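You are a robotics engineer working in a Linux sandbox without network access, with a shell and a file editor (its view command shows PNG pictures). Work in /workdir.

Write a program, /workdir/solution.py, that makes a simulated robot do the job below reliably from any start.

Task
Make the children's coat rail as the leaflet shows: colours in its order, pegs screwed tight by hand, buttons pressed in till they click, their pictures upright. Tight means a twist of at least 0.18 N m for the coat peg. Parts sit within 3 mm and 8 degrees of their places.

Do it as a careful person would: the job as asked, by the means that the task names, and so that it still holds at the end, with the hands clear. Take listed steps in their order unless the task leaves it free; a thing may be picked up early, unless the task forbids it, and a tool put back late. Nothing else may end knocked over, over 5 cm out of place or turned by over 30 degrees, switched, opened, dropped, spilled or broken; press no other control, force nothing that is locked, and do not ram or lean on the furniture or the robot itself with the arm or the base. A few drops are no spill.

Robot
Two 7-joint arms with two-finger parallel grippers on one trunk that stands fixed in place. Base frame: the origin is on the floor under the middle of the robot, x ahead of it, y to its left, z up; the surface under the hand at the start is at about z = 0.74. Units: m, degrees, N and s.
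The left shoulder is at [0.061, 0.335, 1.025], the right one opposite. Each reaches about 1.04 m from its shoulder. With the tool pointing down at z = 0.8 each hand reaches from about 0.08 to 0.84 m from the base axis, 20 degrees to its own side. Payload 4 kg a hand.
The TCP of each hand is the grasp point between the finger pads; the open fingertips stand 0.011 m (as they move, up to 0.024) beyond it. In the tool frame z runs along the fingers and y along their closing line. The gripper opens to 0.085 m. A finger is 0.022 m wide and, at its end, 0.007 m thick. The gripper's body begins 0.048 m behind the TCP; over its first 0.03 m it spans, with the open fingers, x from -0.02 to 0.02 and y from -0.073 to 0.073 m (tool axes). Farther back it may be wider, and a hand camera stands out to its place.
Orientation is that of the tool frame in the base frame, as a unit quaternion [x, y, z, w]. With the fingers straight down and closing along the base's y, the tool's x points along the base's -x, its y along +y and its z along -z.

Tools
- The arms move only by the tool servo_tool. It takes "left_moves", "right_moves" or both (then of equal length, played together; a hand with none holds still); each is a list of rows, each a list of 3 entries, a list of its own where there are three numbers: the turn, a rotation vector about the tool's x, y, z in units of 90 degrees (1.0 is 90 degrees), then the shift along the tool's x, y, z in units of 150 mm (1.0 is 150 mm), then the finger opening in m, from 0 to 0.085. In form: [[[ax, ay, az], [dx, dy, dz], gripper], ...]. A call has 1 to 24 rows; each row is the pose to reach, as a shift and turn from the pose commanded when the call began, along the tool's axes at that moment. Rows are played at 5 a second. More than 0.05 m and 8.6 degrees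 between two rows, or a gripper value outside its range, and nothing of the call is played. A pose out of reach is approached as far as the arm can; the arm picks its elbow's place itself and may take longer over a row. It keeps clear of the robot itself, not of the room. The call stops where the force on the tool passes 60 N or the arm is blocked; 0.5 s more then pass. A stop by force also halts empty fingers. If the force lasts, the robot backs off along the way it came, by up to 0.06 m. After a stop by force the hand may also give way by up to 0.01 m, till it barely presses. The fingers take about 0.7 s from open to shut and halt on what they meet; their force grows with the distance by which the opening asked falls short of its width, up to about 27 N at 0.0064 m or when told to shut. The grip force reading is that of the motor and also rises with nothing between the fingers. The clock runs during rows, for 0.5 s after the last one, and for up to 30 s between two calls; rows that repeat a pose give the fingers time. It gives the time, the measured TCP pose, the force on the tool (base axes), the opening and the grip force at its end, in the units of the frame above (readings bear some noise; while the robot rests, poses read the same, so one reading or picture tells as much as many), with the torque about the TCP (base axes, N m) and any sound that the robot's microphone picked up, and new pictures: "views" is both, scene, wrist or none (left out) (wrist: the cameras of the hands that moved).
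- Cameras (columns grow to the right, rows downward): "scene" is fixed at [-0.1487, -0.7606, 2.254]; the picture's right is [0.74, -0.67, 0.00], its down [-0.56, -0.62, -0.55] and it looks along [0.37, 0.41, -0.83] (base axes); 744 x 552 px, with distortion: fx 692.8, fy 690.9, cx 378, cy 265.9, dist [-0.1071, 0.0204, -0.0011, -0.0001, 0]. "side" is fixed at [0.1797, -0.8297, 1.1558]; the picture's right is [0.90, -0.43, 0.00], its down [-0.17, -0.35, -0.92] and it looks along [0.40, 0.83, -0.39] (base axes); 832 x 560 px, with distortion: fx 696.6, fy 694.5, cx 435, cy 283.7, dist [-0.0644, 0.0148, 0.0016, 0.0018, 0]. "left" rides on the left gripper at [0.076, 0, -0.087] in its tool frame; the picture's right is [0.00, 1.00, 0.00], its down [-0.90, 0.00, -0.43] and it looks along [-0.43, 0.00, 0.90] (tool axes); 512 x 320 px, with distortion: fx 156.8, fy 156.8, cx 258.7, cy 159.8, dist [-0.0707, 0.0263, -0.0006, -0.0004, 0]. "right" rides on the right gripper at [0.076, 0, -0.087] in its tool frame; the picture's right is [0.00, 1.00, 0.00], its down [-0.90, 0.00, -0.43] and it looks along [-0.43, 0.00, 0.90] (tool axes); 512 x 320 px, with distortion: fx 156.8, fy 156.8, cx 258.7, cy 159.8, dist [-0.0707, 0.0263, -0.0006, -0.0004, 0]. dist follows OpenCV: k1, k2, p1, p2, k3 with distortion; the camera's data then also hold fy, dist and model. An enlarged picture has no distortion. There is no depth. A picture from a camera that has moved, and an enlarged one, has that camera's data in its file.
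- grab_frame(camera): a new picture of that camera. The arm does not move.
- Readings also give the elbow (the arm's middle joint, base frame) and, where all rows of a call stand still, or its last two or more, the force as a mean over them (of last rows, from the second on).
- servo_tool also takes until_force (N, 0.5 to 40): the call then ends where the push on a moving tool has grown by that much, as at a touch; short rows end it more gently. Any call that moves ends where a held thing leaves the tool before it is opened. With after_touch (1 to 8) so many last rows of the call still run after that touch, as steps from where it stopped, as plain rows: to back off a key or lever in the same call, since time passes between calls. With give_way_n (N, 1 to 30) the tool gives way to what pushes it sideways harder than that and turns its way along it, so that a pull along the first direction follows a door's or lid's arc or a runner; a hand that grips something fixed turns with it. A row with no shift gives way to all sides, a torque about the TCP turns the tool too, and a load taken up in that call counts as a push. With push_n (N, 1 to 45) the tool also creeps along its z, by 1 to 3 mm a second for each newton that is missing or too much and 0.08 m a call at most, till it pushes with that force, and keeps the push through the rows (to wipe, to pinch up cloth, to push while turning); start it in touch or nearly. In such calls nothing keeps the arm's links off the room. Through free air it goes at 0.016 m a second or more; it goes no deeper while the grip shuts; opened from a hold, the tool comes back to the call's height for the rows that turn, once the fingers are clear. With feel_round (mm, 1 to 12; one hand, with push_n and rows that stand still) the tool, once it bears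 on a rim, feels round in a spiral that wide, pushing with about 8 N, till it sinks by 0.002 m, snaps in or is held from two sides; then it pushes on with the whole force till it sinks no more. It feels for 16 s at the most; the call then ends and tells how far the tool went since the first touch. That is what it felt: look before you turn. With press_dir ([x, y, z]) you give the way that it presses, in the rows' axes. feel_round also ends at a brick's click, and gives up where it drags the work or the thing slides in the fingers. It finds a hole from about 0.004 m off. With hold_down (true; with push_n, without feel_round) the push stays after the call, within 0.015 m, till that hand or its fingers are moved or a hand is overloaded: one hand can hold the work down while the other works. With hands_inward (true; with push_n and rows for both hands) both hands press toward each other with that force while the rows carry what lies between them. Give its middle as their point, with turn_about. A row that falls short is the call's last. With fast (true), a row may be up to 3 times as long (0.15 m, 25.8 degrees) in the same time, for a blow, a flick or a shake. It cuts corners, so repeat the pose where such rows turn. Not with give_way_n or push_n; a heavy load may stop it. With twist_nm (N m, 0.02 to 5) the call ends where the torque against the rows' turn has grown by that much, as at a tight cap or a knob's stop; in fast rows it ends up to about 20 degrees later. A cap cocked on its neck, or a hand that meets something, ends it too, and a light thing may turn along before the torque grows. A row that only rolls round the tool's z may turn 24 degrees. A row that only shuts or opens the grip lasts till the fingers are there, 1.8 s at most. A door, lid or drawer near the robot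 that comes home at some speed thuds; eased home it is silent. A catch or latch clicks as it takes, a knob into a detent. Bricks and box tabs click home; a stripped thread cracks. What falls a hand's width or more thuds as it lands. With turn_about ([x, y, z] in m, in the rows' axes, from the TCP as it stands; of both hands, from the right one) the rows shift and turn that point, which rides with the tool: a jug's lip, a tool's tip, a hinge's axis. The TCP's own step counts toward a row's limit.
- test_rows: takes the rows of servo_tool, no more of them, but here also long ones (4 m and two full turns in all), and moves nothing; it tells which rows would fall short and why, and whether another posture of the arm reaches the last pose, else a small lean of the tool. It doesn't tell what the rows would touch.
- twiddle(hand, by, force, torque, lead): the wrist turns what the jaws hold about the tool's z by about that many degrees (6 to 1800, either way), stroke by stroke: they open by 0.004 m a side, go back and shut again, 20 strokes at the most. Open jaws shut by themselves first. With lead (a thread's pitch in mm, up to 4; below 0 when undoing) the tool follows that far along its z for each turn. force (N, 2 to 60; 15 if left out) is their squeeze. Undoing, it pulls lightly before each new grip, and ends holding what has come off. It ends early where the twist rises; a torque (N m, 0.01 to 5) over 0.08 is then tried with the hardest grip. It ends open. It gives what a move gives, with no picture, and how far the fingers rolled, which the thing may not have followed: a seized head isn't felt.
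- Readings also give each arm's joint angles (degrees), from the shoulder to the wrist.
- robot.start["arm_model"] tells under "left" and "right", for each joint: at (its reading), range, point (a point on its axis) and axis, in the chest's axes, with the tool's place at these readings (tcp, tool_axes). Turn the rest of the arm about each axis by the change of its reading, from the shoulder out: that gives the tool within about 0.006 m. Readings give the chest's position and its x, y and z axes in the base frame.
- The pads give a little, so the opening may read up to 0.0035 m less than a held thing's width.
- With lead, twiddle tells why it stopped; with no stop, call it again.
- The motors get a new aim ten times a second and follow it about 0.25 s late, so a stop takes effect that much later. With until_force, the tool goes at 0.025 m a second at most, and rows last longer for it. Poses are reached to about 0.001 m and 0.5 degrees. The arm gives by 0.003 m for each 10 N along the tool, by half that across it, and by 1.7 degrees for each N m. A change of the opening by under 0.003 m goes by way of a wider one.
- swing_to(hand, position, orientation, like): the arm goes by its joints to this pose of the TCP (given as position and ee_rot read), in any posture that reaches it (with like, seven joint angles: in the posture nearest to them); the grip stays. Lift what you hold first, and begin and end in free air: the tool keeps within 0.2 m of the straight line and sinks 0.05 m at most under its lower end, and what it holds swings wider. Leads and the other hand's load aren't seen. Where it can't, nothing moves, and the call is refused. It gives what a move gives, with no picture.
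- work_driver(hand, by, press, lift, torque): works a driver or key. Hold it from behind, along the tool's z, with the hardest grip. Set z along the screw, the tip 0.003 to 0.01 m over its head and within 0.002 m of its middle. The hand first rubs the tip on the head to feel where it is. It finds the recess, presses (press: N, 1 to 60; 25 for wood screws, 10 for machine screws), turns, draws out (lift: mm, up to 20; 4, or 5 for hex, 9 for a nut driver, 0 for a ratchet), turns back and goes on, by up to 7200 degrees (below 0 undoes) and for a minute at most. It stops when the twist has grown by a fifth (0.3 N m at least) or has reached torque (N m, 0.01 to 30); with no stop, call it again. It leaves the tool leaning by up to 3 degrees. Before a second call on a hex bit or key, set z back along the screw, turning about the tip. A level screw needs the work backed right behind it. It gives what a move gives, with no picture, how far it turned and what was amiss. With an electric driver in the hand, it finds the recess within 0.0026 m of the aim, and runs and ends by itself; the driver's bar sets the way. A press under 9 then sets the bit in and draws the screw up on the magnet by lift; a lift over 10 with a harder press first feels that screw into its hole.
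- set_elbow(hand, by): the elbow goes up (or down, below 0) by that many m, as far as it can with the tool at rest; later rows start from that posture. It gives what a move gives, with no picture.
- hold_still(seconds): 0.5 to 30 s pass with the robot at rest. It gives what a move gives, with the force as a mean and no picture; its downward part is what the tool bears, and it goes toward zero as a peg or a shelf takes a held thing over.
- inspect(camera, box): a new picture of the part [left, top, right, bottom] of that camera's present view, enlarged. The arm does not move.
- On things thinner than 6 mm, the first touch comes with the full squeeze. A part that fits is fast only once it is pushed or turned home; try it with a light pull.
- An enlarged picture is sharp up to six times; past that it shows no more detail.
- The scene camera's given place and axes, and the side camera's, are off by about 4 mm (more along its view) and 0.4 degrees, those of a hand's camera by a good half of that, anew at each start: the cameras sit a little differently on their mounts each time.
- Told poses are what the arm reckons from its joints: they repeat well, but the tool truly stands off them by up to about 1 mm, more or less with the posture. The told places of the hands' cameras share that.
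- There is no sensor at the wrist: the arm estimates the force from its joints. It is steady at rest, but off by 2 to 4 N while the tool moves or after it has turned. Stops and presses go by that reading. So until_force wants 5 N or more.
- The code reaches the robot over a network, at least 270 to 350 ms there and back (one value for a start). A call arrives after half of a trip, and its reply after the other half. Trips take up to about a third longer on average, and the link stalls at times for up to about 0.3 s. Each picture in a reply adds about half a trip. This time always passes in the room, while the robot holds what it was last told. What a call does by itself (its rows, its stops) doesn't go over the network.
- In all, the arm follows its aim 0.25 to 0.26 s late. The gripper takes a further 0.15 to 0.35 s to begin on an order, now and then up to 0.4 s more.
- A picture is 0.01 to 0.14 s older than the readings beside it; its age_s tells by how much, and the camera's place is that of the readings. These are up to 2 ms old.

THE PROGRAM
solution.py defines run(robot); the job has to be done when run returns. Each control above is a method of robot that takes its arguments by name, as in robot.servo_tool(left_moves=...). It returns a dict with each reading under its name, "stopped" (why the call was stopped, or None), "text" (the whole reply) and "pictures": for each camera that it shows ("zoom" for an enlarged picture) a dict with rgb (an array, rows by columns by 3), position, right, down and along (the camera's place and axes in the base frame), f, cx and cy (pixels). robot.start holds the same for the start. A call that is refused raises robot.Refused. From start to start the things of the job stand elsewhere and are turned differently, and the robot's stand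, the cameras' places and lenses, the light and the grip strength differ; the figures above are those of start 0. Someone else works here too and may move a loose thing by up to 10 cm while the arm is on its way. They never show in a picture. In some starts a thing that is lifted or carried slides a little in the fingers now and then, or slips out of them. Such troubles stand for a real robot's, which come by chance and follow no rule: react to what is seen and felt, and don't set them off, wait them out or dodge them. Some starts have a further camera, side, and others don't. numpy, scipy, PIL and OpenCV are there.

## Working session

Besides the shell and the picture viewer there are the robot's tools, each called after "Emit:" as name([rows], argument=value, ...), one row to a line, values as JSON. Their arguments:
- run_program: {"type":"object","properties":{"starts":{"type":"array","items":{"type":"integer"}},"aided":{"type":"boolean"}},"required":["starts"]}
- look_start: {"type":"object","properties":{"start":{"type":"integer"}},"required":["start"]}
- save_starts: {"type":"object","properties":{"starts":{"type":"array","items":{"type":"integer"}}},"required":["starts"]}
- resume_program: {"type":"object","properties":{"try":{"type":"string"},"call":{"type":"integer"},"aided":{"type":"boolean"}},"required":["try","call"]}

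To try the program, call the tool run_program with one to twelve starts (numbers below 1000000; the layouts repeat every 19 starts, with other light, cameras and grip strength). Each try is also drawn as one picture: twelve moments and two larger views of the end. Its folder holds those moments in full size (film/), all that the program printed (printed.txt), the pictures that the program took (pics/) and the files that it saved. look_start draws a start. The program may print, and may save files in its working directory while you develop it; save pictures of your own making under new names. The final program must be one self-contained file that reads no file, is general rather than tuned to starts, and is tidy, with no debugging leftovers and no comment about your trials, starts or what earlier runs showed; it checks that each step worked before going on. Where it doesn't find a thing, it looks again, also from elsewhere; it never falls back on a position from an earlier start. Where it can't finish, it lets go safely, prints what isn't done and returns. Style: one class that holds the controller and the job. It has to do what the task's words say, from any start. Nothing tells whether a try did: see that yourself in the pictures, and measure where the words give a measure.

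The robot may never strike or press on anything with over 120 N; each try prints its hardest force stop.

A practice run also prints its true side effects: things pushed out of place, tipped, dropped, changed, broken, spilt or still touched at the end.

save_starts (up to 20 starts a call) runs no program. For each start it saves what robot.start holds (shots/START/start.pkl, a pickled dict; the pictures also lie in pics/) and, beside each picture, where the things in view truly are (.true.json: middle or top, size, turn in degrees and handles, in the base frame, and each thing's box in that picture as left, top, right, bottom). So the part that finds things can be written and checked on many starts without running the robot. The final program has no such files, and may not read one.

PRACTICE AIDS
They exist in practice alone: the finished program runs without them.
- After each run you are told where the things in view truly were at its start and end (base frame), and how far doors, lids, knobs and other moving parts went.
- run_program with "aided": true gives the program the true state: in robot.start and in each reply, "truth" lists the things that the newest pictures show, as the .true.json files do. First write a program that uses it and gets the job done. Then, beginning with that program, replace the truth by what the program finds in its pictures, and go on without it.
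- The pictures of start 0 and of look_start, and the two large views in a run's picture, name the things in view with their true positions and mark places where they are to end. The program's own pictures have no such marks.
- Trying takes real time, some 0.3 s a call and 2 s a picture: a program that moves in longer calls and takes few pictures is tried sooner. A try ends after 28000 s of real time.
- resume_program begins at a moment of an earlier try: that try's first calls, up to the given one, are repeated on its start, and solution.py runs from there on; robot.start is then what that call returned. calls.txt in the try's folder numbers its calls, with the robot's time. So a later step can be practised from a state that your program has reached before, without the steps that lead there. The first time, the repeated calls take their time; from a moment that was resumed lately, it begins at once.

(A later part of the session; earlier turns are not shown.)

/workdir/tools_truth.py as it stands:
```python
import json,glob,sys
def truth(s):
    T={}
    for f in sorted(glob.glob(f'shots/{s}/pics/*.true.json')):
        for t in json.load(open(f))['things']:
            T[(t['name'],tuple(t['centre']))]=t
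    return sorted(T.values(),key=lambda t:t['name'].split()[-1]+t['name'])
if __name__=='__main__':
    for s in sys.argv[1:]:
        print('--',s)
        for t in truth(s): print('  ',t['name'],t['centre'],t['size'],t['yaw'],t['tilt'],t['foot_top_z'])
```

View /tmp/m_side_0.png

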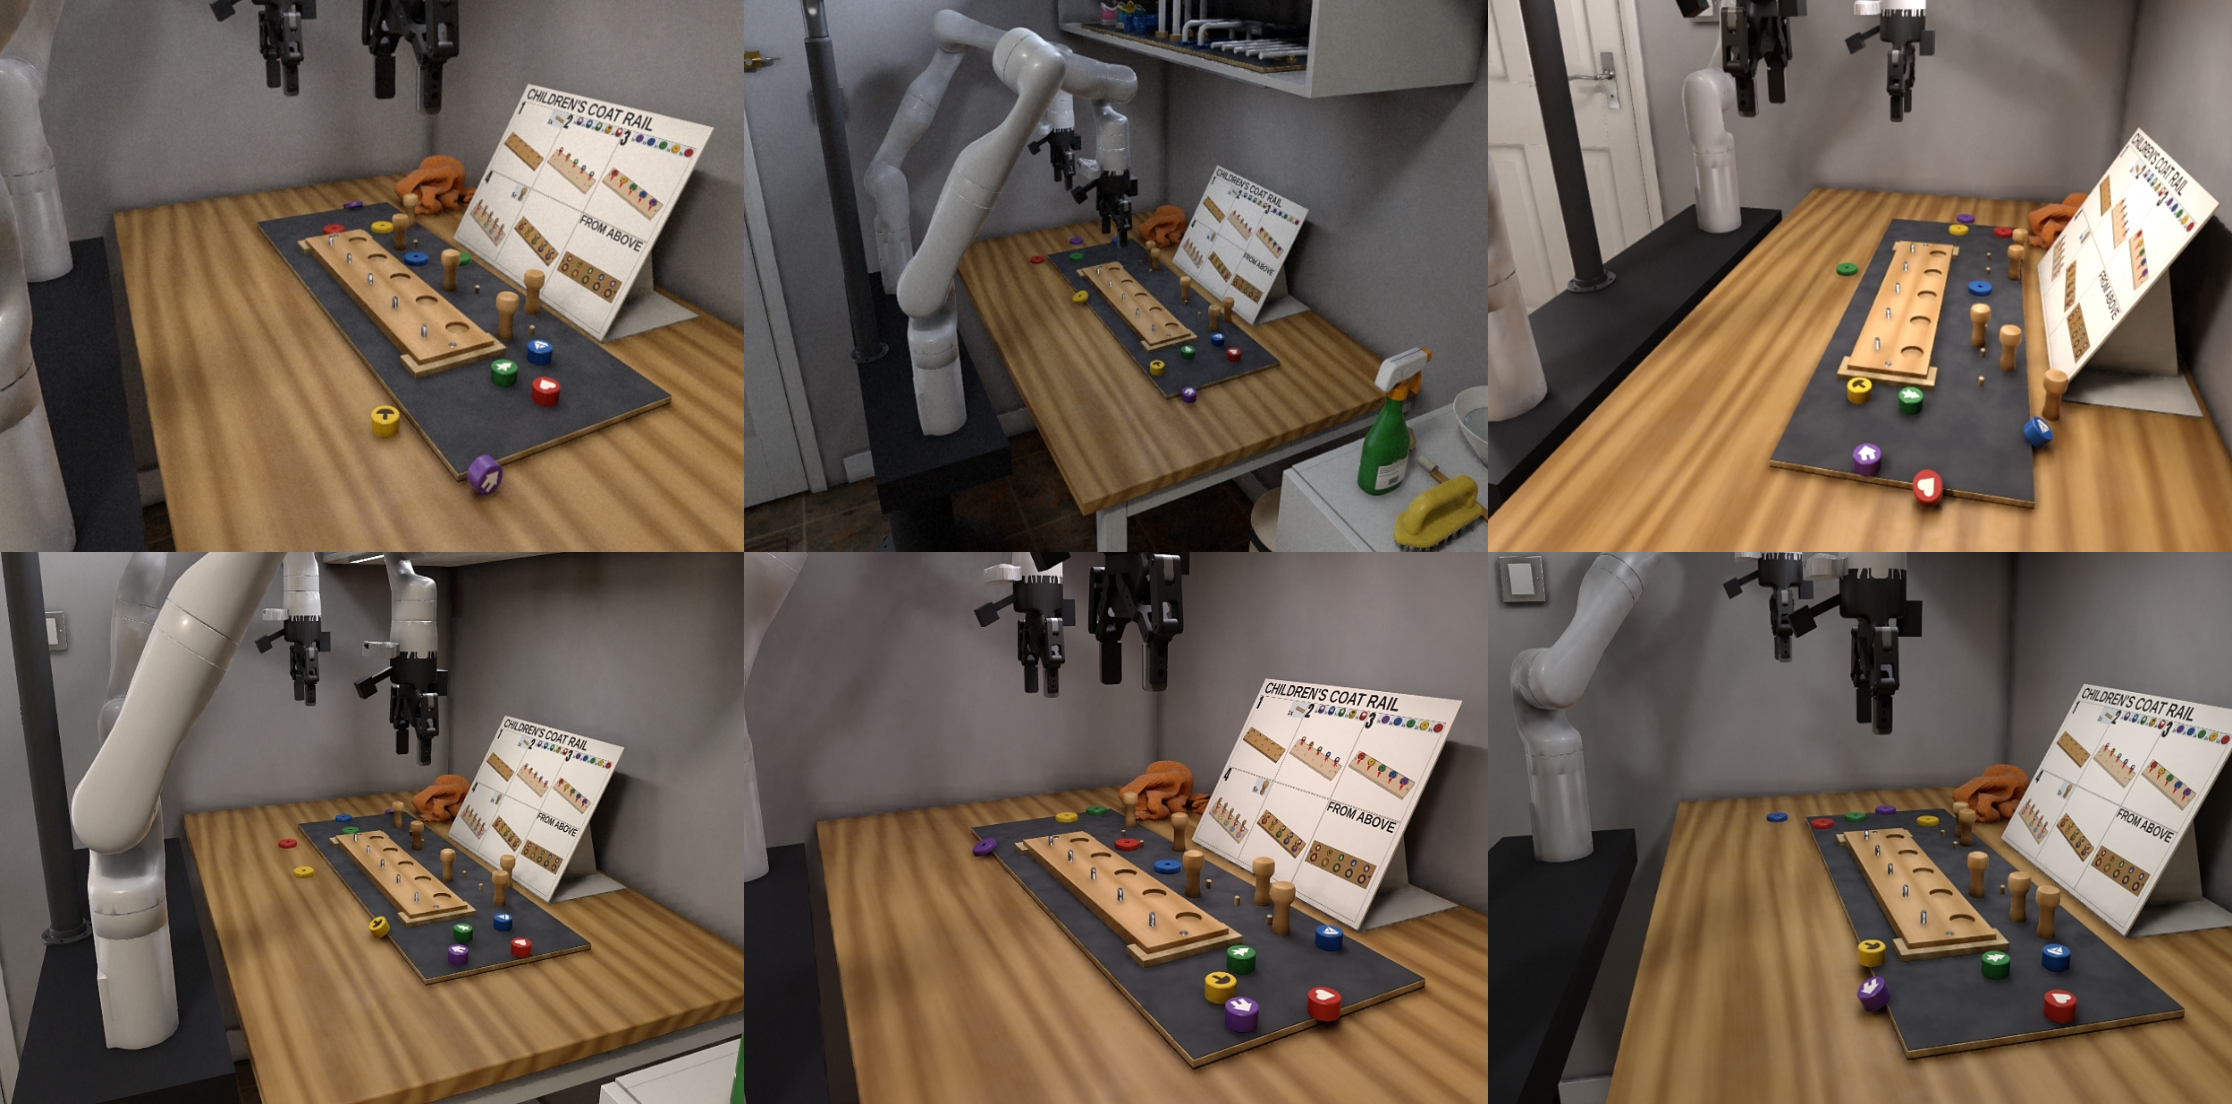

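View /tmp/m_scene_0.png

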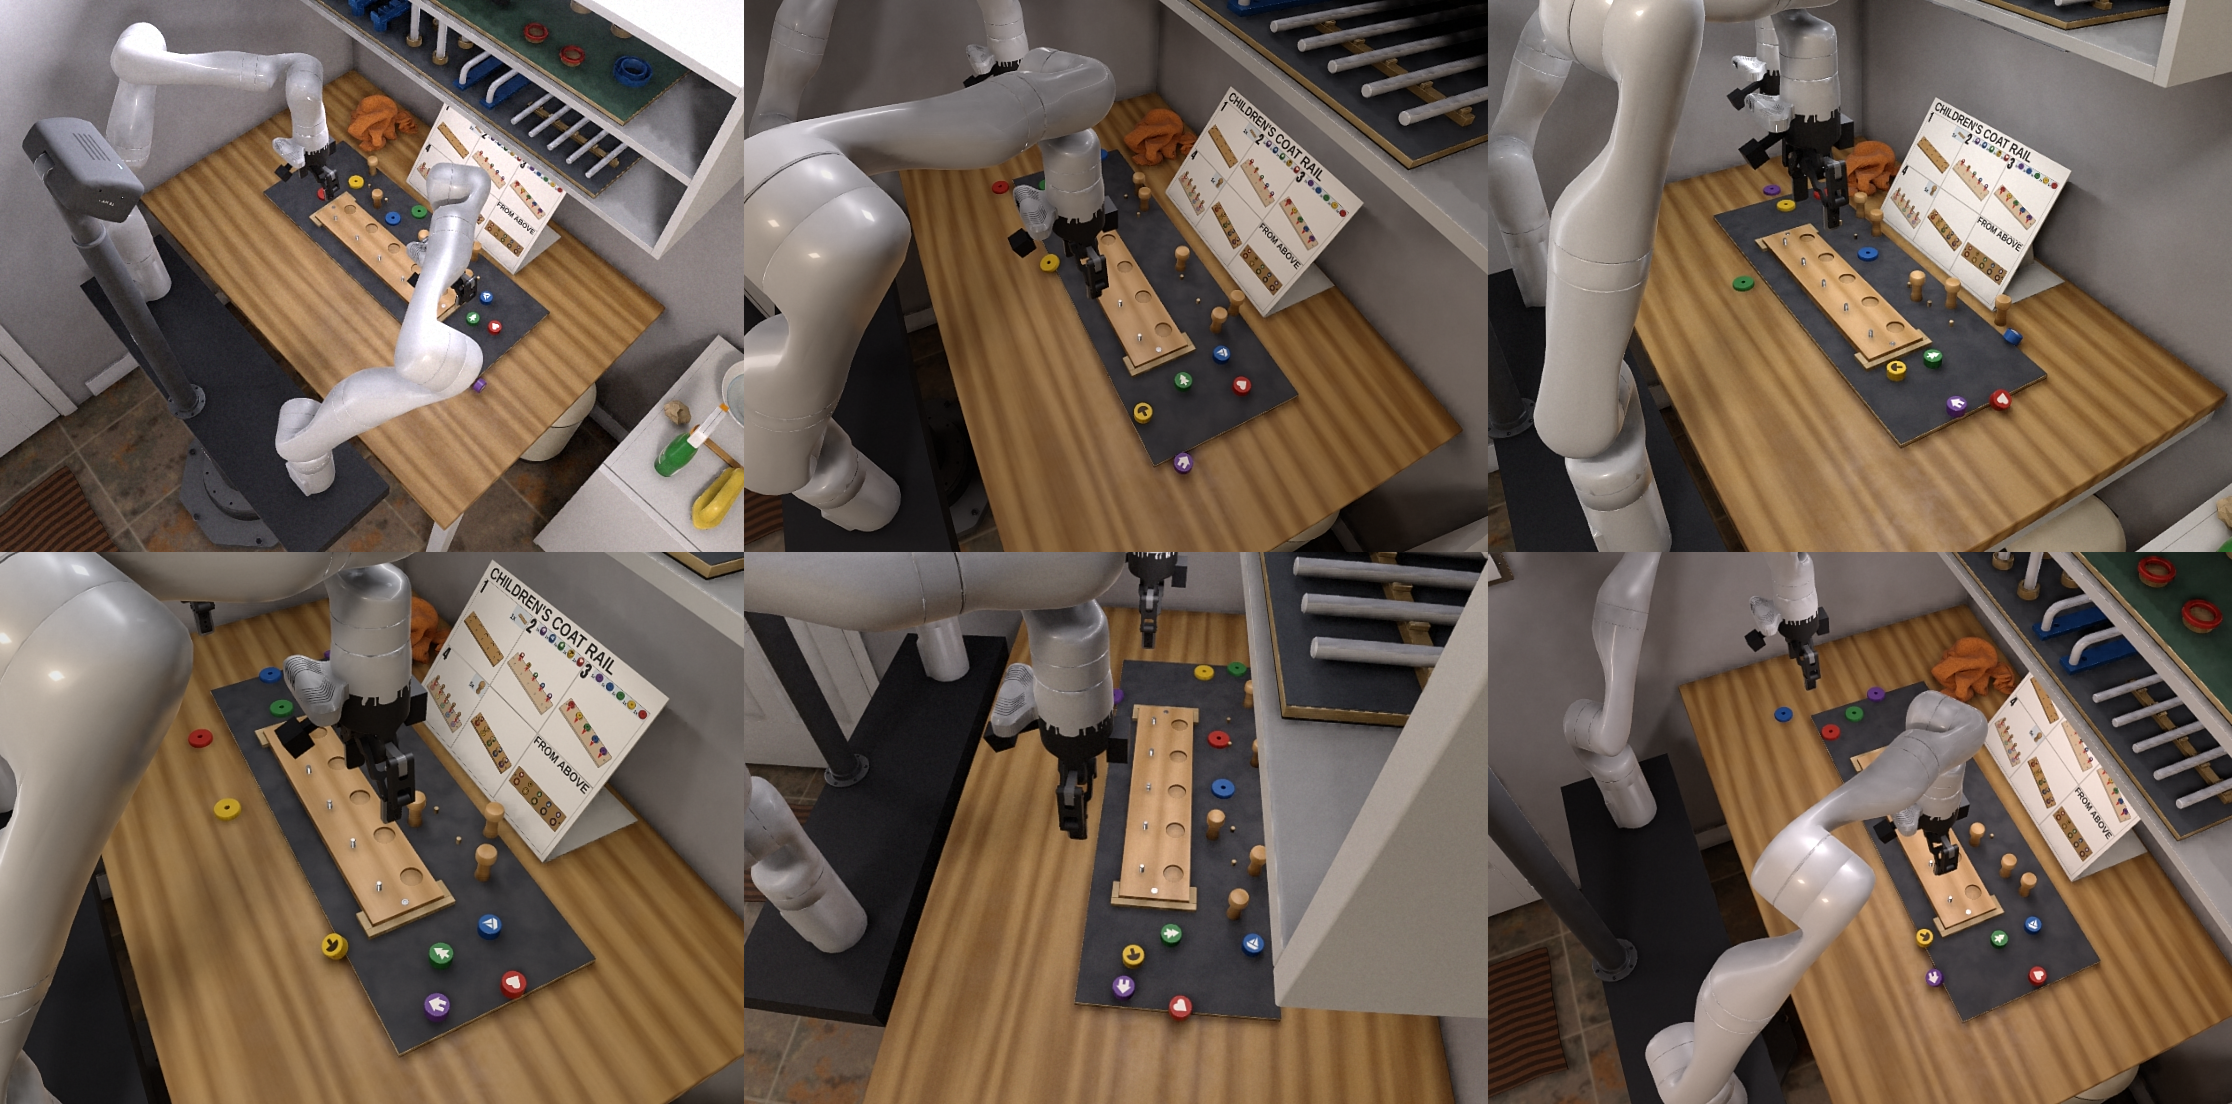

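```bash
cd /workdir; python3 - <<'E'
from tools_truth import truth
import pickle,os
for s in range(19):
    T=truth(s)
    d=pickle.load(open(f'shots/{s}/start.pkl','rb'))
    b=[t for t in T if t['name']=='peg board'][0]
    print(s,len(T),b['centre'],b['yaw'],list(d['pictures']),d['left_position'],d['right_position'],d['chest position'])
    print('    tilted:',[(t['name'],t['centre'],t['tilt']) for t in T if t['tilt']>2])
    for k in ['peg','collar','button']:
        c=[t['centre'] for t in T if t['name'].endswith(k)]
        import numpy as np
        c=np.array(c); print('    ',k,len(c),c.min(0),c.max(0),end='')
    print()
E
cat > solution.py <<'E'
import numpy as np, cv2
def run(robot):
    p=robot.start['pictures']['side']
    for i,box in enumerate([[500,80,800,350],[560,90,700,210],[660,110,800,230],[500,160,640,280],[590,210,730,340],[330,220,560,380]]):
        r=robot.inspect(camera='side',box=box)
        z=r['pictures']['zoom']
        print({a:(b.shape if a=='rgb' else b) for a,b in z.items()})
        print(r['text'])
    r=robot.inspect(camera='left',box=[120,130,220,210])
    z=r['pictures']['zoom']
    print({a:(b.shape if a=='rgb' else b) for a,b in z.items()})
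    print(r['text'])
    print([a for a in dir(robot) if not a.startswith('_')])
E
```

```text
0 16 [0.563, -0.015, 0.765] -90.0 ['scene', 'right', 'left', 'side'] [0.4482, 0.1021, 1.0365] [0.4506, -0.3041, 1.0743] [-0.0002, 0.0, 1.0248]
    tilted: [('purple house button', [0.477, -0.434, 0.756], 90), ('purple collar', [0.678, 0.392, 0.752], 21)]
     peg 5 [ 0.655 -0.215  0.779] [0.736 0.229 0.779]     collar 5 [0.582 0.034 0.752] [0.732 0.392 0.754]     button 5 [ 0.428 -0.434  0.749] [ 0.662 -0.281  0.759]
1 16 [0.613, -0.065, 0.765] -90.0 ['scene', 'right', 'left', 'side'] [0.5345, 0.2249, 0.9926] [0.4965, -0.2207, 1.0024] [-0.0, -0.0, 1.0249]
    tilted: [('yellow collar', [0.501, 0.025, 0.752], 22)]
     peg 5 [ 0.743 -0.275  0.779] [0.797 0.149 0.779]     collar 5 [0.473 0.025 0.744] [0.752 0.409 0.754]     button 5 [ 0.531 -0.482  0.749] [ 0.717 -0.335  0.759]
2 16 [0.563, 0.035, 0.765] -90.0 ['scene', 'right', 'left', 'side'] [0.5243, 0.1417, 1.0336] [0.4148, -0.2001, 1.0947] [-0.0001, 0.0, 1.025]
    tilted: [('blue boat button', [0.765, -0.264, 0.756], 35), ('red heart button', [0.644, -0.374, 0.755], 29)]
     peg 5 [ 0.685 -0.206  0.769] [0.786 0.254 0.779]     collar 5 [0.418 0.103 0.744] [0.723 0.486 0.754]     button 5 [ 0.535 -0.374  0.755] [ 0.765 -0.233  0.759]
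3 16 [0.563, 0.035, 0.765] -90.0 ['scene', 'right', 'left', 'side'] [0.4233, 0.1799, 1.0717] [0.5125, -0.1785, 1.023] [-0.0001, 0.0001, 1.0248]
    tilted: [('yellow mushroom button', [0.448, -0.194, 0.755], 29), ('purple collar', [0.722, 0.439, 0.753], 25)]
     peg 5 [ 0.653 -0.175  0.779] [0.748 0.317 0.779]     collar 5 [0.396 0.124 0.744] [0.722 0.439 0.754]     button 5 [ 0.448 -0.35   0.755] [ 0.65  -0.194  0.759]
4 16 [0.563, -0.015, 0.765] -90.0 ['scene', 'right', 'left', 'side'] [0.5244, 0.1416, 1.0053] [0.4699, -0.2738, 1.0447] [0.0001, -0.0, 1.0249]
    tilted: [('purple collar', [0.449, 0.251, 0.751], 21)]
     peg 5 [ 0.658 -0.249  0.779] [0.744 0.254 0.779]     collar 5 [0.449 0.009 0.751] [0.717 0.369 0.754]     button 5 [ 0.528 -0.413  0.759] [ 0.718 -0.3    0.759]
5 16 [0.613, 0.035, 0.765] -90.0 ['scene', 'right', 'left', 'side'] [0.4606, 0.2894, 1.0567] [0.5265, -0.133, 1.0034] [0.0, -0.0001, 1.0248]
    tilted: [('purple house button', [0.497, -0.27, 0.754], 26)]
     peg 5 [ 0.704 -0.175  0.779] [0.776 0.241 0.779]     collar 5 [0.452 0.334 0.744] [0.741 0.468 0.754]     button 5 [ 0.497 -0.344  0.754] [ 0.718 -0.191  0.759]
6 16 [0.563, 0.085, 0.765] -90.0 ['scene', 'right', 'left', 'side'] [0.497, 0.2189, 0.9964] [0.4844, -0.2461, 1.0421] [-0.0, 0.0003, 1.0249]
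    tilted: [('yellow collar', [0.454, 0.468, 0.753], 26)]
     peg 5 [ 0.677 -0.152  0.779] [0.751 0.256 0.779]     collar 5 [0.454 0.102 0.744] [0.742 0.551 0.754]     button 5 [ 0.498 -0.357  0.749] [ 0.718 -0.178  0.759]
7 16 [0.563, 0.035, 0.765] -90.0 ['scene', 'right', 'left', 'side'] [0.4743, 0.2648, 1.0929] [0.5063, -0.1985, 1.0069] [0.0001, 0.0002, 1.0247]
    tilted: []
     peg 5 [ 0.653 -0.115  0.779] [0.757 0.218 0.779]     collar 5 [0.409 0.045 0.744] [0.757 0.475 0.754]     button 5 [ 0.518 -0.325  0.749] [ 0.779 -0.223  0.759]
8 16 [0.613, -0.015, 0.765] -90.0 ['scene', 'right', 'left', 'side'] [0.4444, 0.1177, 1.0783] [0.4527, -0.3011, 1.0929] [-0.0002, -0.0002, 1.0247]
    tilted: []
     peg 5 [ 0.71  -0.222  0.779] [0.8   0.283 0.779]     collar 5 [0.427 0.058 0.744] [0.763 0.465 0.754]     button 5 [ 0.533 -0.375  0.759] [ 0.71  -0.284  0.759]
9 16 [0.563, 0.035, 0.765] -90.0 ['scene', 'right', 'left', 'side'] [0.513, 0.1791, 1.0044] [0.4862, -0.2449, 1.0736] [-0.0002, -0.0002, 1.0248]
    tilted: [('blue collar', [0.449, 0.304, 0.751], 20)]
     peg 5 [ 0.655 -0.151  0.779] [0.671 0.236 0.779]     collar 5 [0.38  0.04  0.744] [0.667 0.522 0.751]     button 5 [ 0.471 -0.402  0.749] [ 0.741 -0.25   0.759]
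10 16 [0.563, -0.015, 0.765] -90.0 ['scene', 'right', 'left', 'side'] [0.5285, 0.1259, 1.0049] [0.4763, -0.2622, 1.0397] [-0.0001, -0.0, 1.025]
    tilted: [('purple collar', [0.448, 0.27, 0.751], 19)]
     peg 5 [ 0.688 -0.269  0.769] [0.777 0.237 0.779]     collar 5 [0.363 0.123 0.744] [0.732 0.397 0.754]     button 5 [ 0.482 -0.448  0.749] [ 0.722 -0.343  0.759]
11 16 [0.613, -0.015, 0.765] -90.0 ['scene', 'right', 'left', 'side'] [0.43, 0.1628, 1.0858] [0.5079, -0.1935, 1.0283] [-0.0002, 0.0, 1.0248]
    tilted: [('green collar', [0.504, 0.255, 0.753], 25)]
     peg 5 [ 0.704 -0.225  0.779] [0.792 0.29  0.779]     collar 5 [0.471 0.176 0.744] [0.784 0.468 0.754]     button 5 [ 0.519 -0.375  0.759] [ 0.74  -0.277  0.759]
12 16 [0.613, 0.035, 0.765] -90.0 ['scene', 'right', 'left', 'side'] [0.5103, 0.1872, 1.0349] [0.5135, -0.1777, 1.0475] [-0.0, 0.0001, 1.0247]
    tilted: [('green collar', [0.503, 0.258, 0.753], 24), ('yellow collar', [0.504, 0.162, 0.753], 25)]
     peg 5 [ 0.73  -0.217  0.779] [0.79  0.167 0.779]     collar 5 [0.503 0.162 0.744] [0.732 0.526 0.754]     button 5 [ 0.487 -0.407  0.749] [ 0.699 -0.235  0.759]
13 16 [0.613, 0.035, 0.765] -90.0 ['scene', 'right', 'left', 'side'] [0.4179, 0.1915, 1.0916] [0.4322, -0.1567, 1.0631] [-0.0002, 0.0, 1.0248]
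    tilted: [('red heart button', [0.687, -0.373, 0.755], 31)]
     peg 5 [ 0.721 -0.212  0.779] [0.798 0.306 0.779]     collar 5 [0.453 0.108 0.744] [0.692 0.498 0.754]     button 5 [ 0.54  -0.373  0.755] [ 0.718 -0.25   0.759]
14 16 [0.563, -0.065, 0.765] -90.0 ['scene', 'right', 'left', 'side'] [0.5325, 0.1093, 0.9941] [0.5486, -0.3551, 1.014] [0.0001, -0.0, 1.0248]
    tilted: []
     peg 5 [ 0.657 -0.308  0.769] [0.778 0.173 0.779]     collar 5 [ 0.408 -0.012  0.744] [0.704 0.375 0.754]     button 5 [ 0.47  -0.506  0.749] [ 0.651 -0.325  0.759]
15 16 [0.613, -0.065, 0.765] -90.0 ['scene', 'right', 'left', 'side'] [0.5208, 0.1571, 1.012] [0.4778, -0.2599, 1.0623] [0.0, -0.0, 1.0246]
    tilted: [('red collar', [0.573, 0.338, 0.753], 27)]
     peg 5 [ 0.711 -0.281  0.779] [0.804 0.172 0.779]     collar 5 [0.511 0.175 0.744] [0.793 0.396 0.754]     button 5 [ 0.528 -0.483  0.749] [ 0.744 -0.341  0.759]
16 16 [0.563, 0.035, 0.765] -90.0 ['scene', 'right', 'left', 'side'] [0.487, 0.2412, 1.0308] [0.4106, -0.2065, 1.0793] [0.0001, -0.0, 1.0249]
    tilted: [('purple house button', [0.558, -0.373, 0.756], 34), ('yellow mushroom button', [0.447, -0.228, 0.754], 26), ('coat peg', [0.781, 0.159, 0.769], 47)]
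     peg 5 [ 0.663 -0.182  0.769] [0.781 0.238 0.779]     collar 5 [0.3   0.206 0.744] [0.636 0.417 0.754]     button 5 [ 0.447 -0.386  0.749] [ 0.694 -0.228  0.759]
17 16 [0.563, -0.015, 0.765] -90.0 ['scene', 'right', 'left', 'side'] [0.4354, 0.1482, 1.0471] [0.4638, -0.283, 1.0889] [-0.0, -0.0001, 1.0249]
    tilted: [('purple collar', [0.453, 0.111, 0.752], 24), ('red collar', [0.57, 0.397, 0.751], 18)]
     peg 5 [ 0.649 -0.216  0.779] [0.752 0.148 0.779]     collar 5 [0.387 0.019 0.744] [0.672 0.397 0.754]     button 5 [ 0.463 -0.377  0.759] [ 0.698 -0.304  0.759]
18 16 [0.613, -0.065, 0.765] -90.0 ['scene', 'right', 'left', 'side'] [0.4406, 0.1312, 1.0435] [0.5049, -0.2012, 0.9907] [0.0001, 0.0002, 1.0248]
    tilted: []
     peg 5 [ 0.702 -0.264  0.779] [0.791 0.153 0.779]     collar 5 [ 0.53  -0.02   0.744] [0.789 0.425 0.754]     button 5 [ 0.528 -0.492  0.749] [ 0.77  -0.342  0.759]
```

Emit:
run_program(starts=[0], aided=true)

```text
start 0: the program ran to its end; ended at 4 s after 7 calls; force stops 0; side effects: none; picture: runs/002_start0/film.png
truly, at the start (base frame, m): red collar middle [0.582, 0.257, 0.754], turned 179.0 degrees; yellow collar middle [0.675, 0.232, 0.754], turned -102.0 degrees; green collar middle [0.732, 0.034, 0.754], turned -91.0 degrees; blue collar middle [0.663, 0.065, 0.754], turned -2.0 degrees; purple collar middle [0.678, 0.392, 0.752], turned -179.0 degrees; coat peg middle [0.736, 0.229, 0.779], turned 57.0 degrees; red heart button middle [0.615, -0.353, 0.759], turned 172.0 degrees; coat peg middle [0.664, 0.13, 0.779], turned 110.0 degrees; yellow mushroom button middle [0.428, -0.308, 0.749], turned -27.0 degrees; coat peg middle [0.661, -0.054, 0.779], turned 94.0 degrees; green tree button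 middle [0.593, -0.3, 0.759], turned -80.0 degrees; coat peg middle [0.734, -0.171, 0.779], turned -120.0 degrees; blue boat button middle [0.662, -0.281, 0.759], turned 125.0 degrees; coat peg middle [0.655, -0.215, 0.779], turned 12.0 degrees; purple house button middle [0.477, -0.434, 0.756], turned 5.0 degrees; peg board middle [0.563, -0.015, 0.765], turned -90.0 degrees
truly, at the end (base frame, m): red collar middle [0.582, 0.257, 0.754], turned 179.0 degrees; yellow collar middle [0.675, 0.232, 0.754], turned -102.0 degrees; green collar middle [0.732, 0.034, 0.754], turned -91.0 degrees; blue collar middle [0.663, 0.065, 0.754], turned -2.0 degrees; purple collar middle [0.678, 0.392, 0.752], turned -179.0 degrees; coat peg middle [0.736, 0.229, 0.779], turned 57.0 degrees; red heart button middle [0.615, -0.353, 0.759], turned 172.0 degrees; coat peg middle [0.664, 0.13, 0.779], turned 110.0 degrees; yellow mushroom button middle [0.428, -0.308, 0.749], turned -27.0 degrees; coat peg middle [0.661, -0.054, 0.779], turned 94.0 degrees; green tree button middle [0.593, -0.3, 0.759], turned -80.0 degrees; coat peg middle [0.734, -0.171, 0.779], turned -120.0 degrees; blue boat button middle [0.662, -0.281, 0.759], turned 125.0 degrees; coat peg middle [0.655, -0.215, 0.779], turned 12.0 degrees; purple house button middle [0.477, -0.434, 0.756], turned 5.0 degrees; peg board middle [0.563, -0.015, 0.765], turned -90.0 degrees
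{'position': array([ 0.1797, -0.8297,  1.1558]), 'right': array([ 0.9015, -0.4327,  0.    ]), 'down': array([-0.1682, -0.3504, -0.9214]), 'along': array([ 0.3987,  0.8307, -0.3886]), 'f': 1419.4, 'cx': -29.8, 'cy': 426.1, 'age_s': 0.102, 'rgb': (563, 832, 3)}
2.04 times; it has an f, cx and cy of its own
{'position': array([ 0.1797, -0.8297,  1.1558]), 'right': array([ 0.9015, -0.4327,  0.    ]), 'down': array([-0.1682, -0.3504, -0.9214]), 'along': array([ 0.3987,  0.8307, -0.3886]), 'f': 3188.6, 'cx': -484.8, 'cy': 902.5, 'age_s': 0.126, 'rgb': (563, 832, 3)}
4.58 times; it has an f, cx and cy of its own
{'position': array([ 0.1797, -0.8297,  1.1558]), 'right': array([ 0.9015, -0.4327,  0.    ]), 'down': array([-0.1682, -0.3504, -0.9214]), 'along': array([ 0.3987,  0.8307, -0.3886]), 'f': 3170.6, 'cx': -945.2, 'cy': 810.4, 'age_s': 0.111, 'rgb': (563, 832, 3)}
4.55 times; it has an f, cx and cy of its own
{'position': array([ 0.1797, -0.8297,  1.1558]), 'right': array([ 0.9015, -0.4327,  0.    ]), 'down': array([-0.1682, -0.3504, -0.9214]), 'along': array([ 0.3987,  0.8307, -0.3886]), 'f': 3232.3, 'cx': -213.6, 'cy': 580.1, 'age_s': 0.109, 'rgb': (563, 832, 3)}
4.64 times; it has an f, cx and cy of its own
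{'position': array([ 0.1797, -0.8297,  1.1558]), 'right': array([ 0.9015, -0.4327,  0.    ]), 'down': array([-0.1682, -0.3504, -0.9214]), 'along': array([ 0.3987,  0.8307, -0.3886]), 'f': 2978.6, 'cx': -553.1, 'cy': 320.3, 'age_s': 0.111, 'rgb': (563, 832, 3)}
4.28 times; it has an f, cx and cy of its own
{'position': array([ 0.1797, -0.8297,  1.1558]), 'right': array([ 0.9015, -0.4327,  0.    ]), 'down': array([-0.1682, -0.3504, -0.9214]), 'along': array([ 0.3987,  0.8307, -0.3886]), 'f': 2437.0, 'cx': 381.1, 'cy': 224.3, 'age_s': 0.115, 'rgb': (563, 832, 3)}
3.50 times; it has an f, cx and cy of its own
{'position': array([0.3733, 0.1016, 1.1237]), 'right': array([-5.e-04,  1.e+00, -9.e-04]), 'down': array([9.024e-01, 8.000e-04, 4.310e-01]), 'along': array([ 4.310e-01, -6.000e-04, -9.024e-01]), 'f': 600.3, 'cx': 607.7, 'cy': 118.6, 'age_s': 0.096, 'rgb': (320, 512, 3)}
3.83 times; it has an f, cx and cy of its own
['Refused', 'start']
```

```bash
cd /workdir; ls runs/002_start0 runs/002_start0/*/; cat runs/002_start0/calls.txt; python3 -c "
import cv2,numpy as np,glob
f=sorted(glob.glob('runs/002_start0/pics/*zoom*.png'));print(f)
ims=[cv2.imread(a) for a in f[:6]]
cv2.imwrite('/tmp/a.png',np.vstack([np.hstack(ims[1:3]),np.hstack(ims[3:5])]))
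cv2.imwrite('/tmp/b.png',np.hstack([ims[0],ims[5]]))
"
```

```text
runs/002_start0:
calls.txt
film
film.png
pics
printed.txt
solution.py

runs/002_start0/film/:
00_0s.png
01_0s.png
02_0s.png
03_0s.png
04_0s.png
05_0s.png
06_4s.png
07_4s.png
08_4s.png
09_4s.png
10_4s.png
11_4s.png

runs/002_start0/pics/:
000_left.json
000_left.png
000_right.json
000_right.png
000_scene.json
000_scene.png
000_side.json
000_side.png
001_zoom.json
001_zoom.png
002_zoom.json
002_zoom.png
003_zoom.json
003_zoom.png
004_zoom.json
004_zoom.png
005_zoom.json
005_zoom.png
006_zoom.json
006_zoom.png
007_zoom.json
007_zoom.png
1 0.2 s inspect
2 0.8 s inspect
3 1.4 s inspect
4 1.9 s inspect
5 2.4 s inspect
6 3.0 s inspect
7 3.5 s inspect
['runs/002_start0/pics/001_zoom.png', 'runs/002_start0/pics/002_zoom.png', 'runs/002_start0/pics/003_zoom.png', 'runs/002_start0/pics/004_zoom.png', 'runs/002_start0/pics/005_zoom.png', 'runs/002_start0/pics/006_zoom.png', 'runs/002_start0/pics/007_zoom.png']
```

View /tmp/a.png

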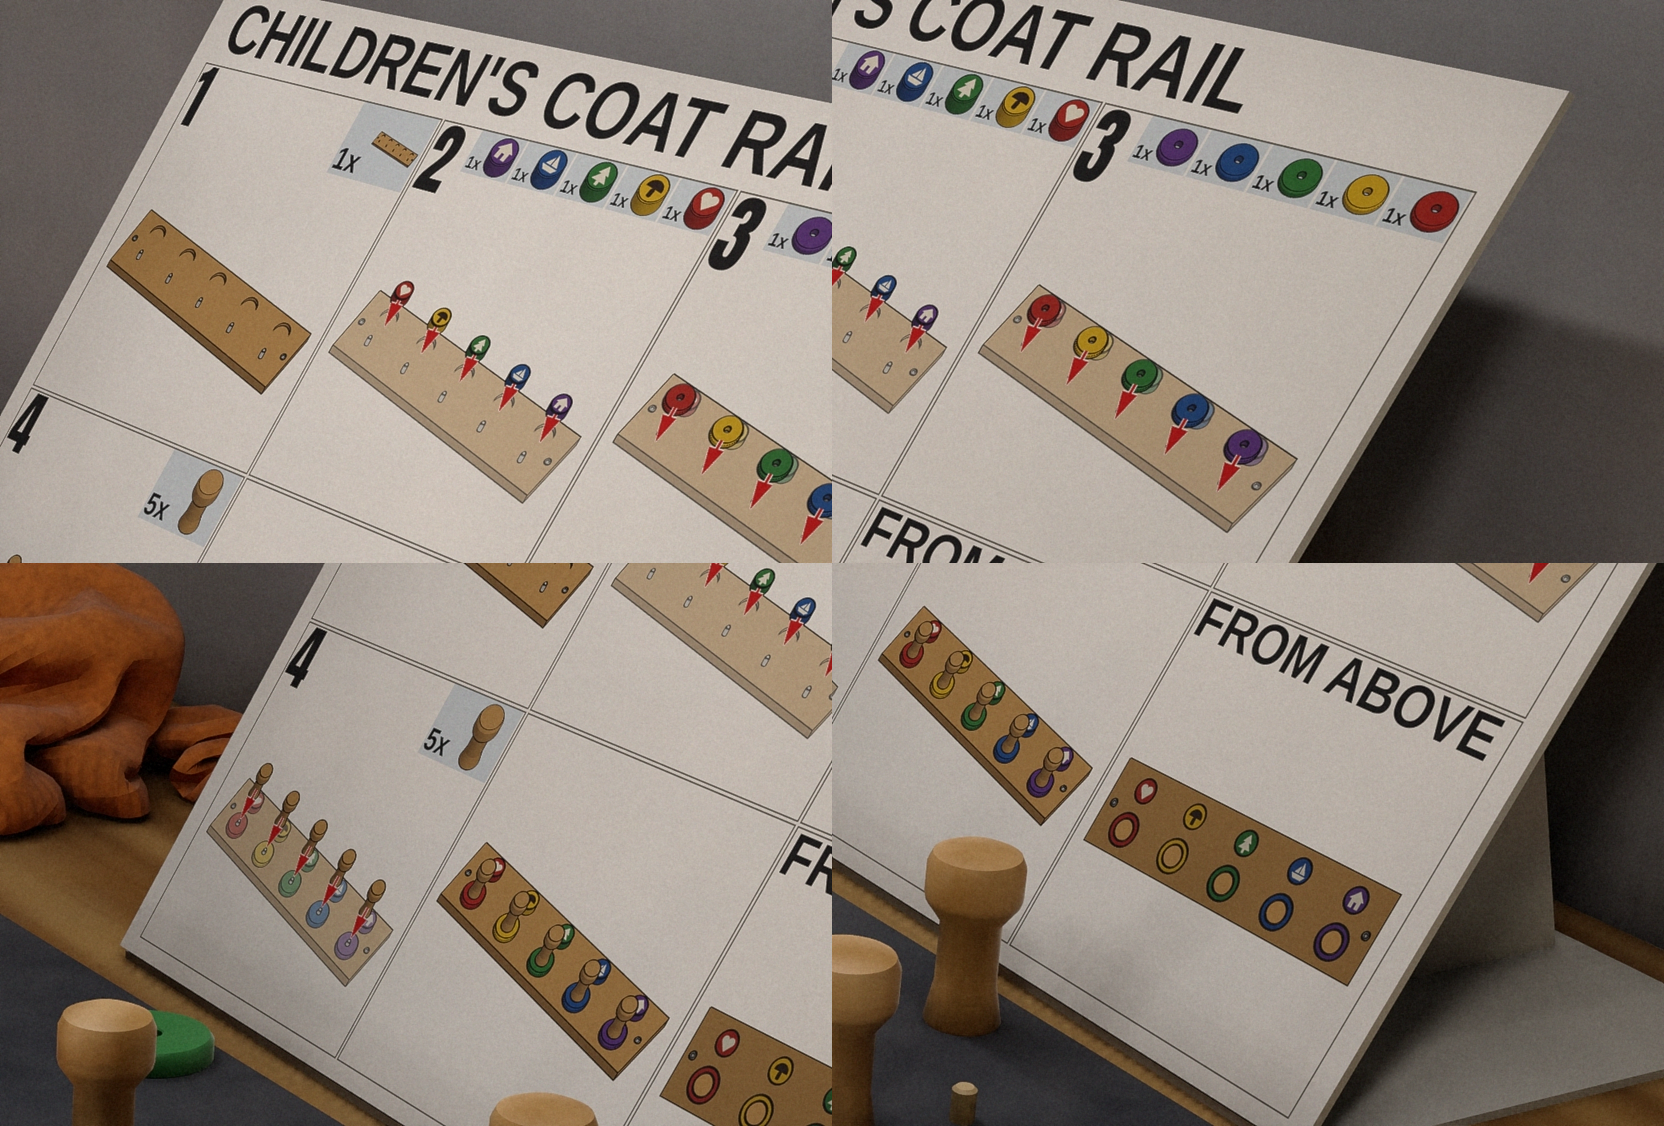

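View /tmp/b.png

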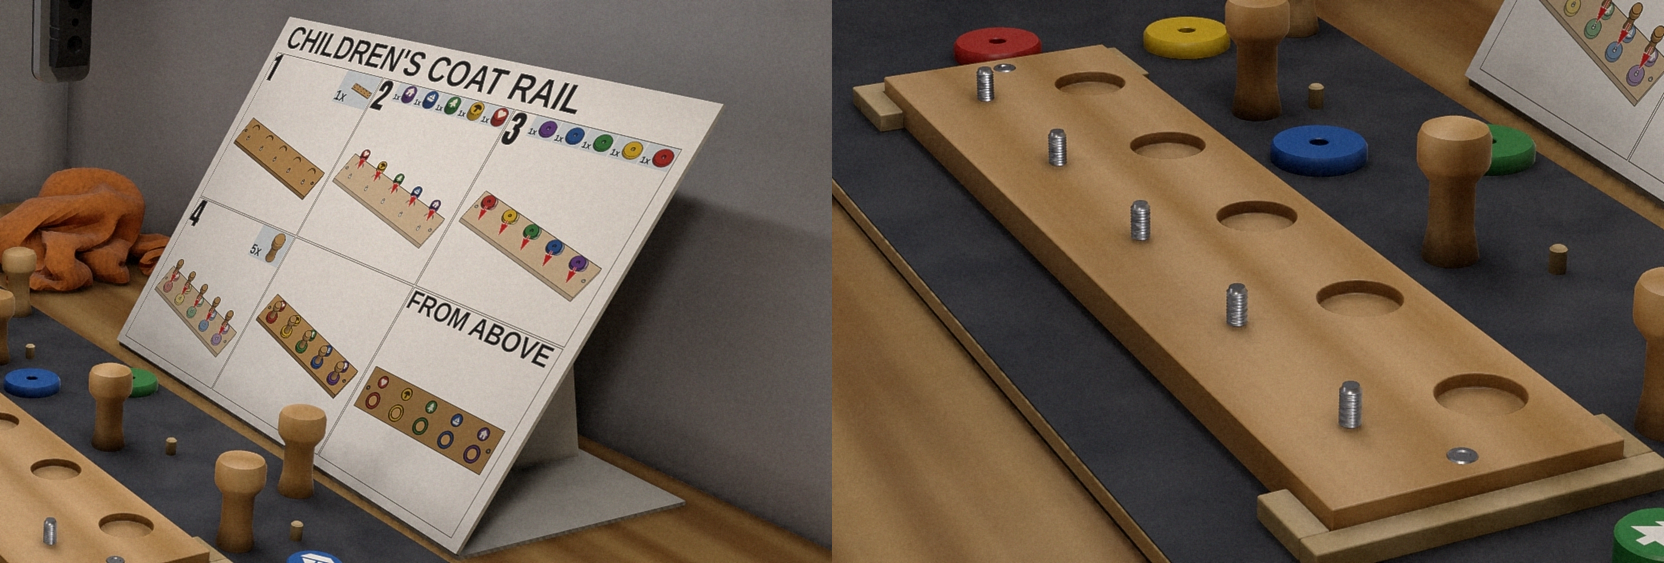

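```bash
cd /workdir; mkdir -p dev; cat > dev/cam.py <<'E'
import numpy as np, cv2, pickle, json
def load(path):
    p=json.load(open(path[:-4]+'.json'))
    for k in ['position','right','down','along','dist']:
        if k in p: p[k]=np.array(p[k],float)
    p['rgb']=cv2.imread(path)[:,:,::-1].copy()
    return p
def start(s): return pickle.load(open(f'/workdir/shots/{s}/start.pkl','rb'))
def KR(p):
    K=np.array([[p['f'],0,p['cx']],[0,p.get('fy',p['f']),p['cy']],[0,0,1.]])
    R=np.array([p['right'],p['down'],p['along']],float)
    return K,R,np.array(p.get('dist',np.zeros(5)),float)
def proj(p,X):
    K,R,d=KR(p); X=np.asarray(X,float); sh=X.shape[:-1]
    c=(X.reshape(-1,3)-p['position'])@R.T
    return cv2.projectPoints(c,np.zeros(3),np.zeros(3),K,d)[0].reshape(sh+(2,))
def ray(p,uv):
    K,R,d=KR(p)
    n=cv2.undistortPoints(np.asarray(uv,float).reshape(-1,1,2),K,d).reshape(-1,2)
    r=np.c_[n,np.ones(len(n))]@R
    return r/np.linalg.norm(r,axis=1)[:,None]
def onz(p,uv,z):
    r=ray(p,uv); return p['position']+r*((z-p['position'][2])/r[:,2])[:,None]
def tri(obs):
    A=np.zeros((3,3));b=np.zeros(3)
    for p,uv in obs:
        r=ray(p,uv)[0];M=np.eye(3)-np.outer(r,r);A+=M;b+=M@p['position']
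    return np.linalg.solve(A,b)
def plane(p,o,u,v,w,h,res):
    a,b=np.meshgrid(np.arange(w)*res,np.arange(h)*res)
    X=np.array(o)+a[...,None]*np.array(u)+b[...,None]*np.array(v)
    m=proj(p,X).astype(np.float32)
    return cv2.remap(p['rgb'],m[...,0],m[...,1],cv2.INTER_CUBIC)
E
cd dev; python3 - <<'E'
from cam import *
import sys; sys.path.append('..')
d=start(1)['pictures']
sc,sd=d['scene'],d['side']
k=np.array([832/744,560/552]) ; print(sd['rgb'].shape, sc['rgb'].shape)
def S(p,u,v): return np.array([u*p['rgb'].shape[1]/744,v*p['rgb'].shape[0]/552])
# leaflet corners
for a,b in [((487,87),(473,166)),((619,203),(564,209)),((521,316),(511,318)),((421,199),(428,268))]:
    print('leaflet',tri([(sc,S(sc,*a)),(sd,S(sd,*b))]).round(3))
# shelf front-bottom edge: ray of the side's corner against the plane of the scene's edge
r1=ray(sc,S(sc,450,22))[0]; r2=ray(sc,S(sc,743,236))[0]; n=np.cross(r1,r2)
r=ray(sd,S(sd,563,96))[0]; t=n@(sc['position']-sd['position'])/(n@r); print('shelf corner',sd['position']+t*r)
print('mat',onz(sc,[S(sc,412,465),S(sc,554,396)],0.75))
print('table',onz(sc,[S(sc,718,434)],0.74), onz(sd,[S(sd,342,500),S(sd,210,240)],0.74))
E
```

```text
(560, 832, 3) (552, 744, 3)
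leaflet [1.014 0.155 0.994]
leaflet [ 1.007 -0.283  1.004]
leaflet [ 0.853 -0.296  0.763]
leaflet [0.853 0.138 0.72 ]
shelf corner [ 0.70762718 -0.59578781  1.33434563]
mat [[ 0.51304793 -0.46283426  0.75      ]
 [ 0.80742859 -0.46350974  0.75      ]]
table [[ 1.04343628 -0.66200267  0.74      ]] [[ 0.25050726 -0.65731908  0.74      ]
 [ 0.27477104  0.60162838  0.74      ]]
```

```bash
cd /workdir/dev; python3 - <<'E'
from cam import *
import sys,os; os.chdir('..'); sys.path.append('.')
from tools_truth import truth
ims=[]
for s in range(19):
    b=[t for t in truth(s) if t['name']=='peg board'][0]['centre']
    p=start(s)['pictures']['side']
    v=np.array([-0.158,0,-0.26]);v/=np.linalg.norm(v)
    im=plane(p,np.array([b[0]+0.40,b[1]+0.25,1.0])-0.02*v,[0,-1,0],v,400,280,0.00125)
    cv2.putText(im,str(s),(5,270),0,1,(255,0,0),2)
    ims.append(im)
ims.append(ims[0]*0)
cv2.imwrite('/tmp/a.png',np.vstack([np.hstack(ims[i:i+5]) for i in range(0,20,5)])[:,:,::-1])
ims=[cv2.resize(start(s)['pictures']['side']['rgb'],(832,560)) for s in [16,10,14,7]]
cv2.imwrite('/tmp/b.png',np.vstack([np.hstack(ims[i:i+2]) for i in range(0,4,2)])[:,:,::-1])
E
```

```text
(no output)
```

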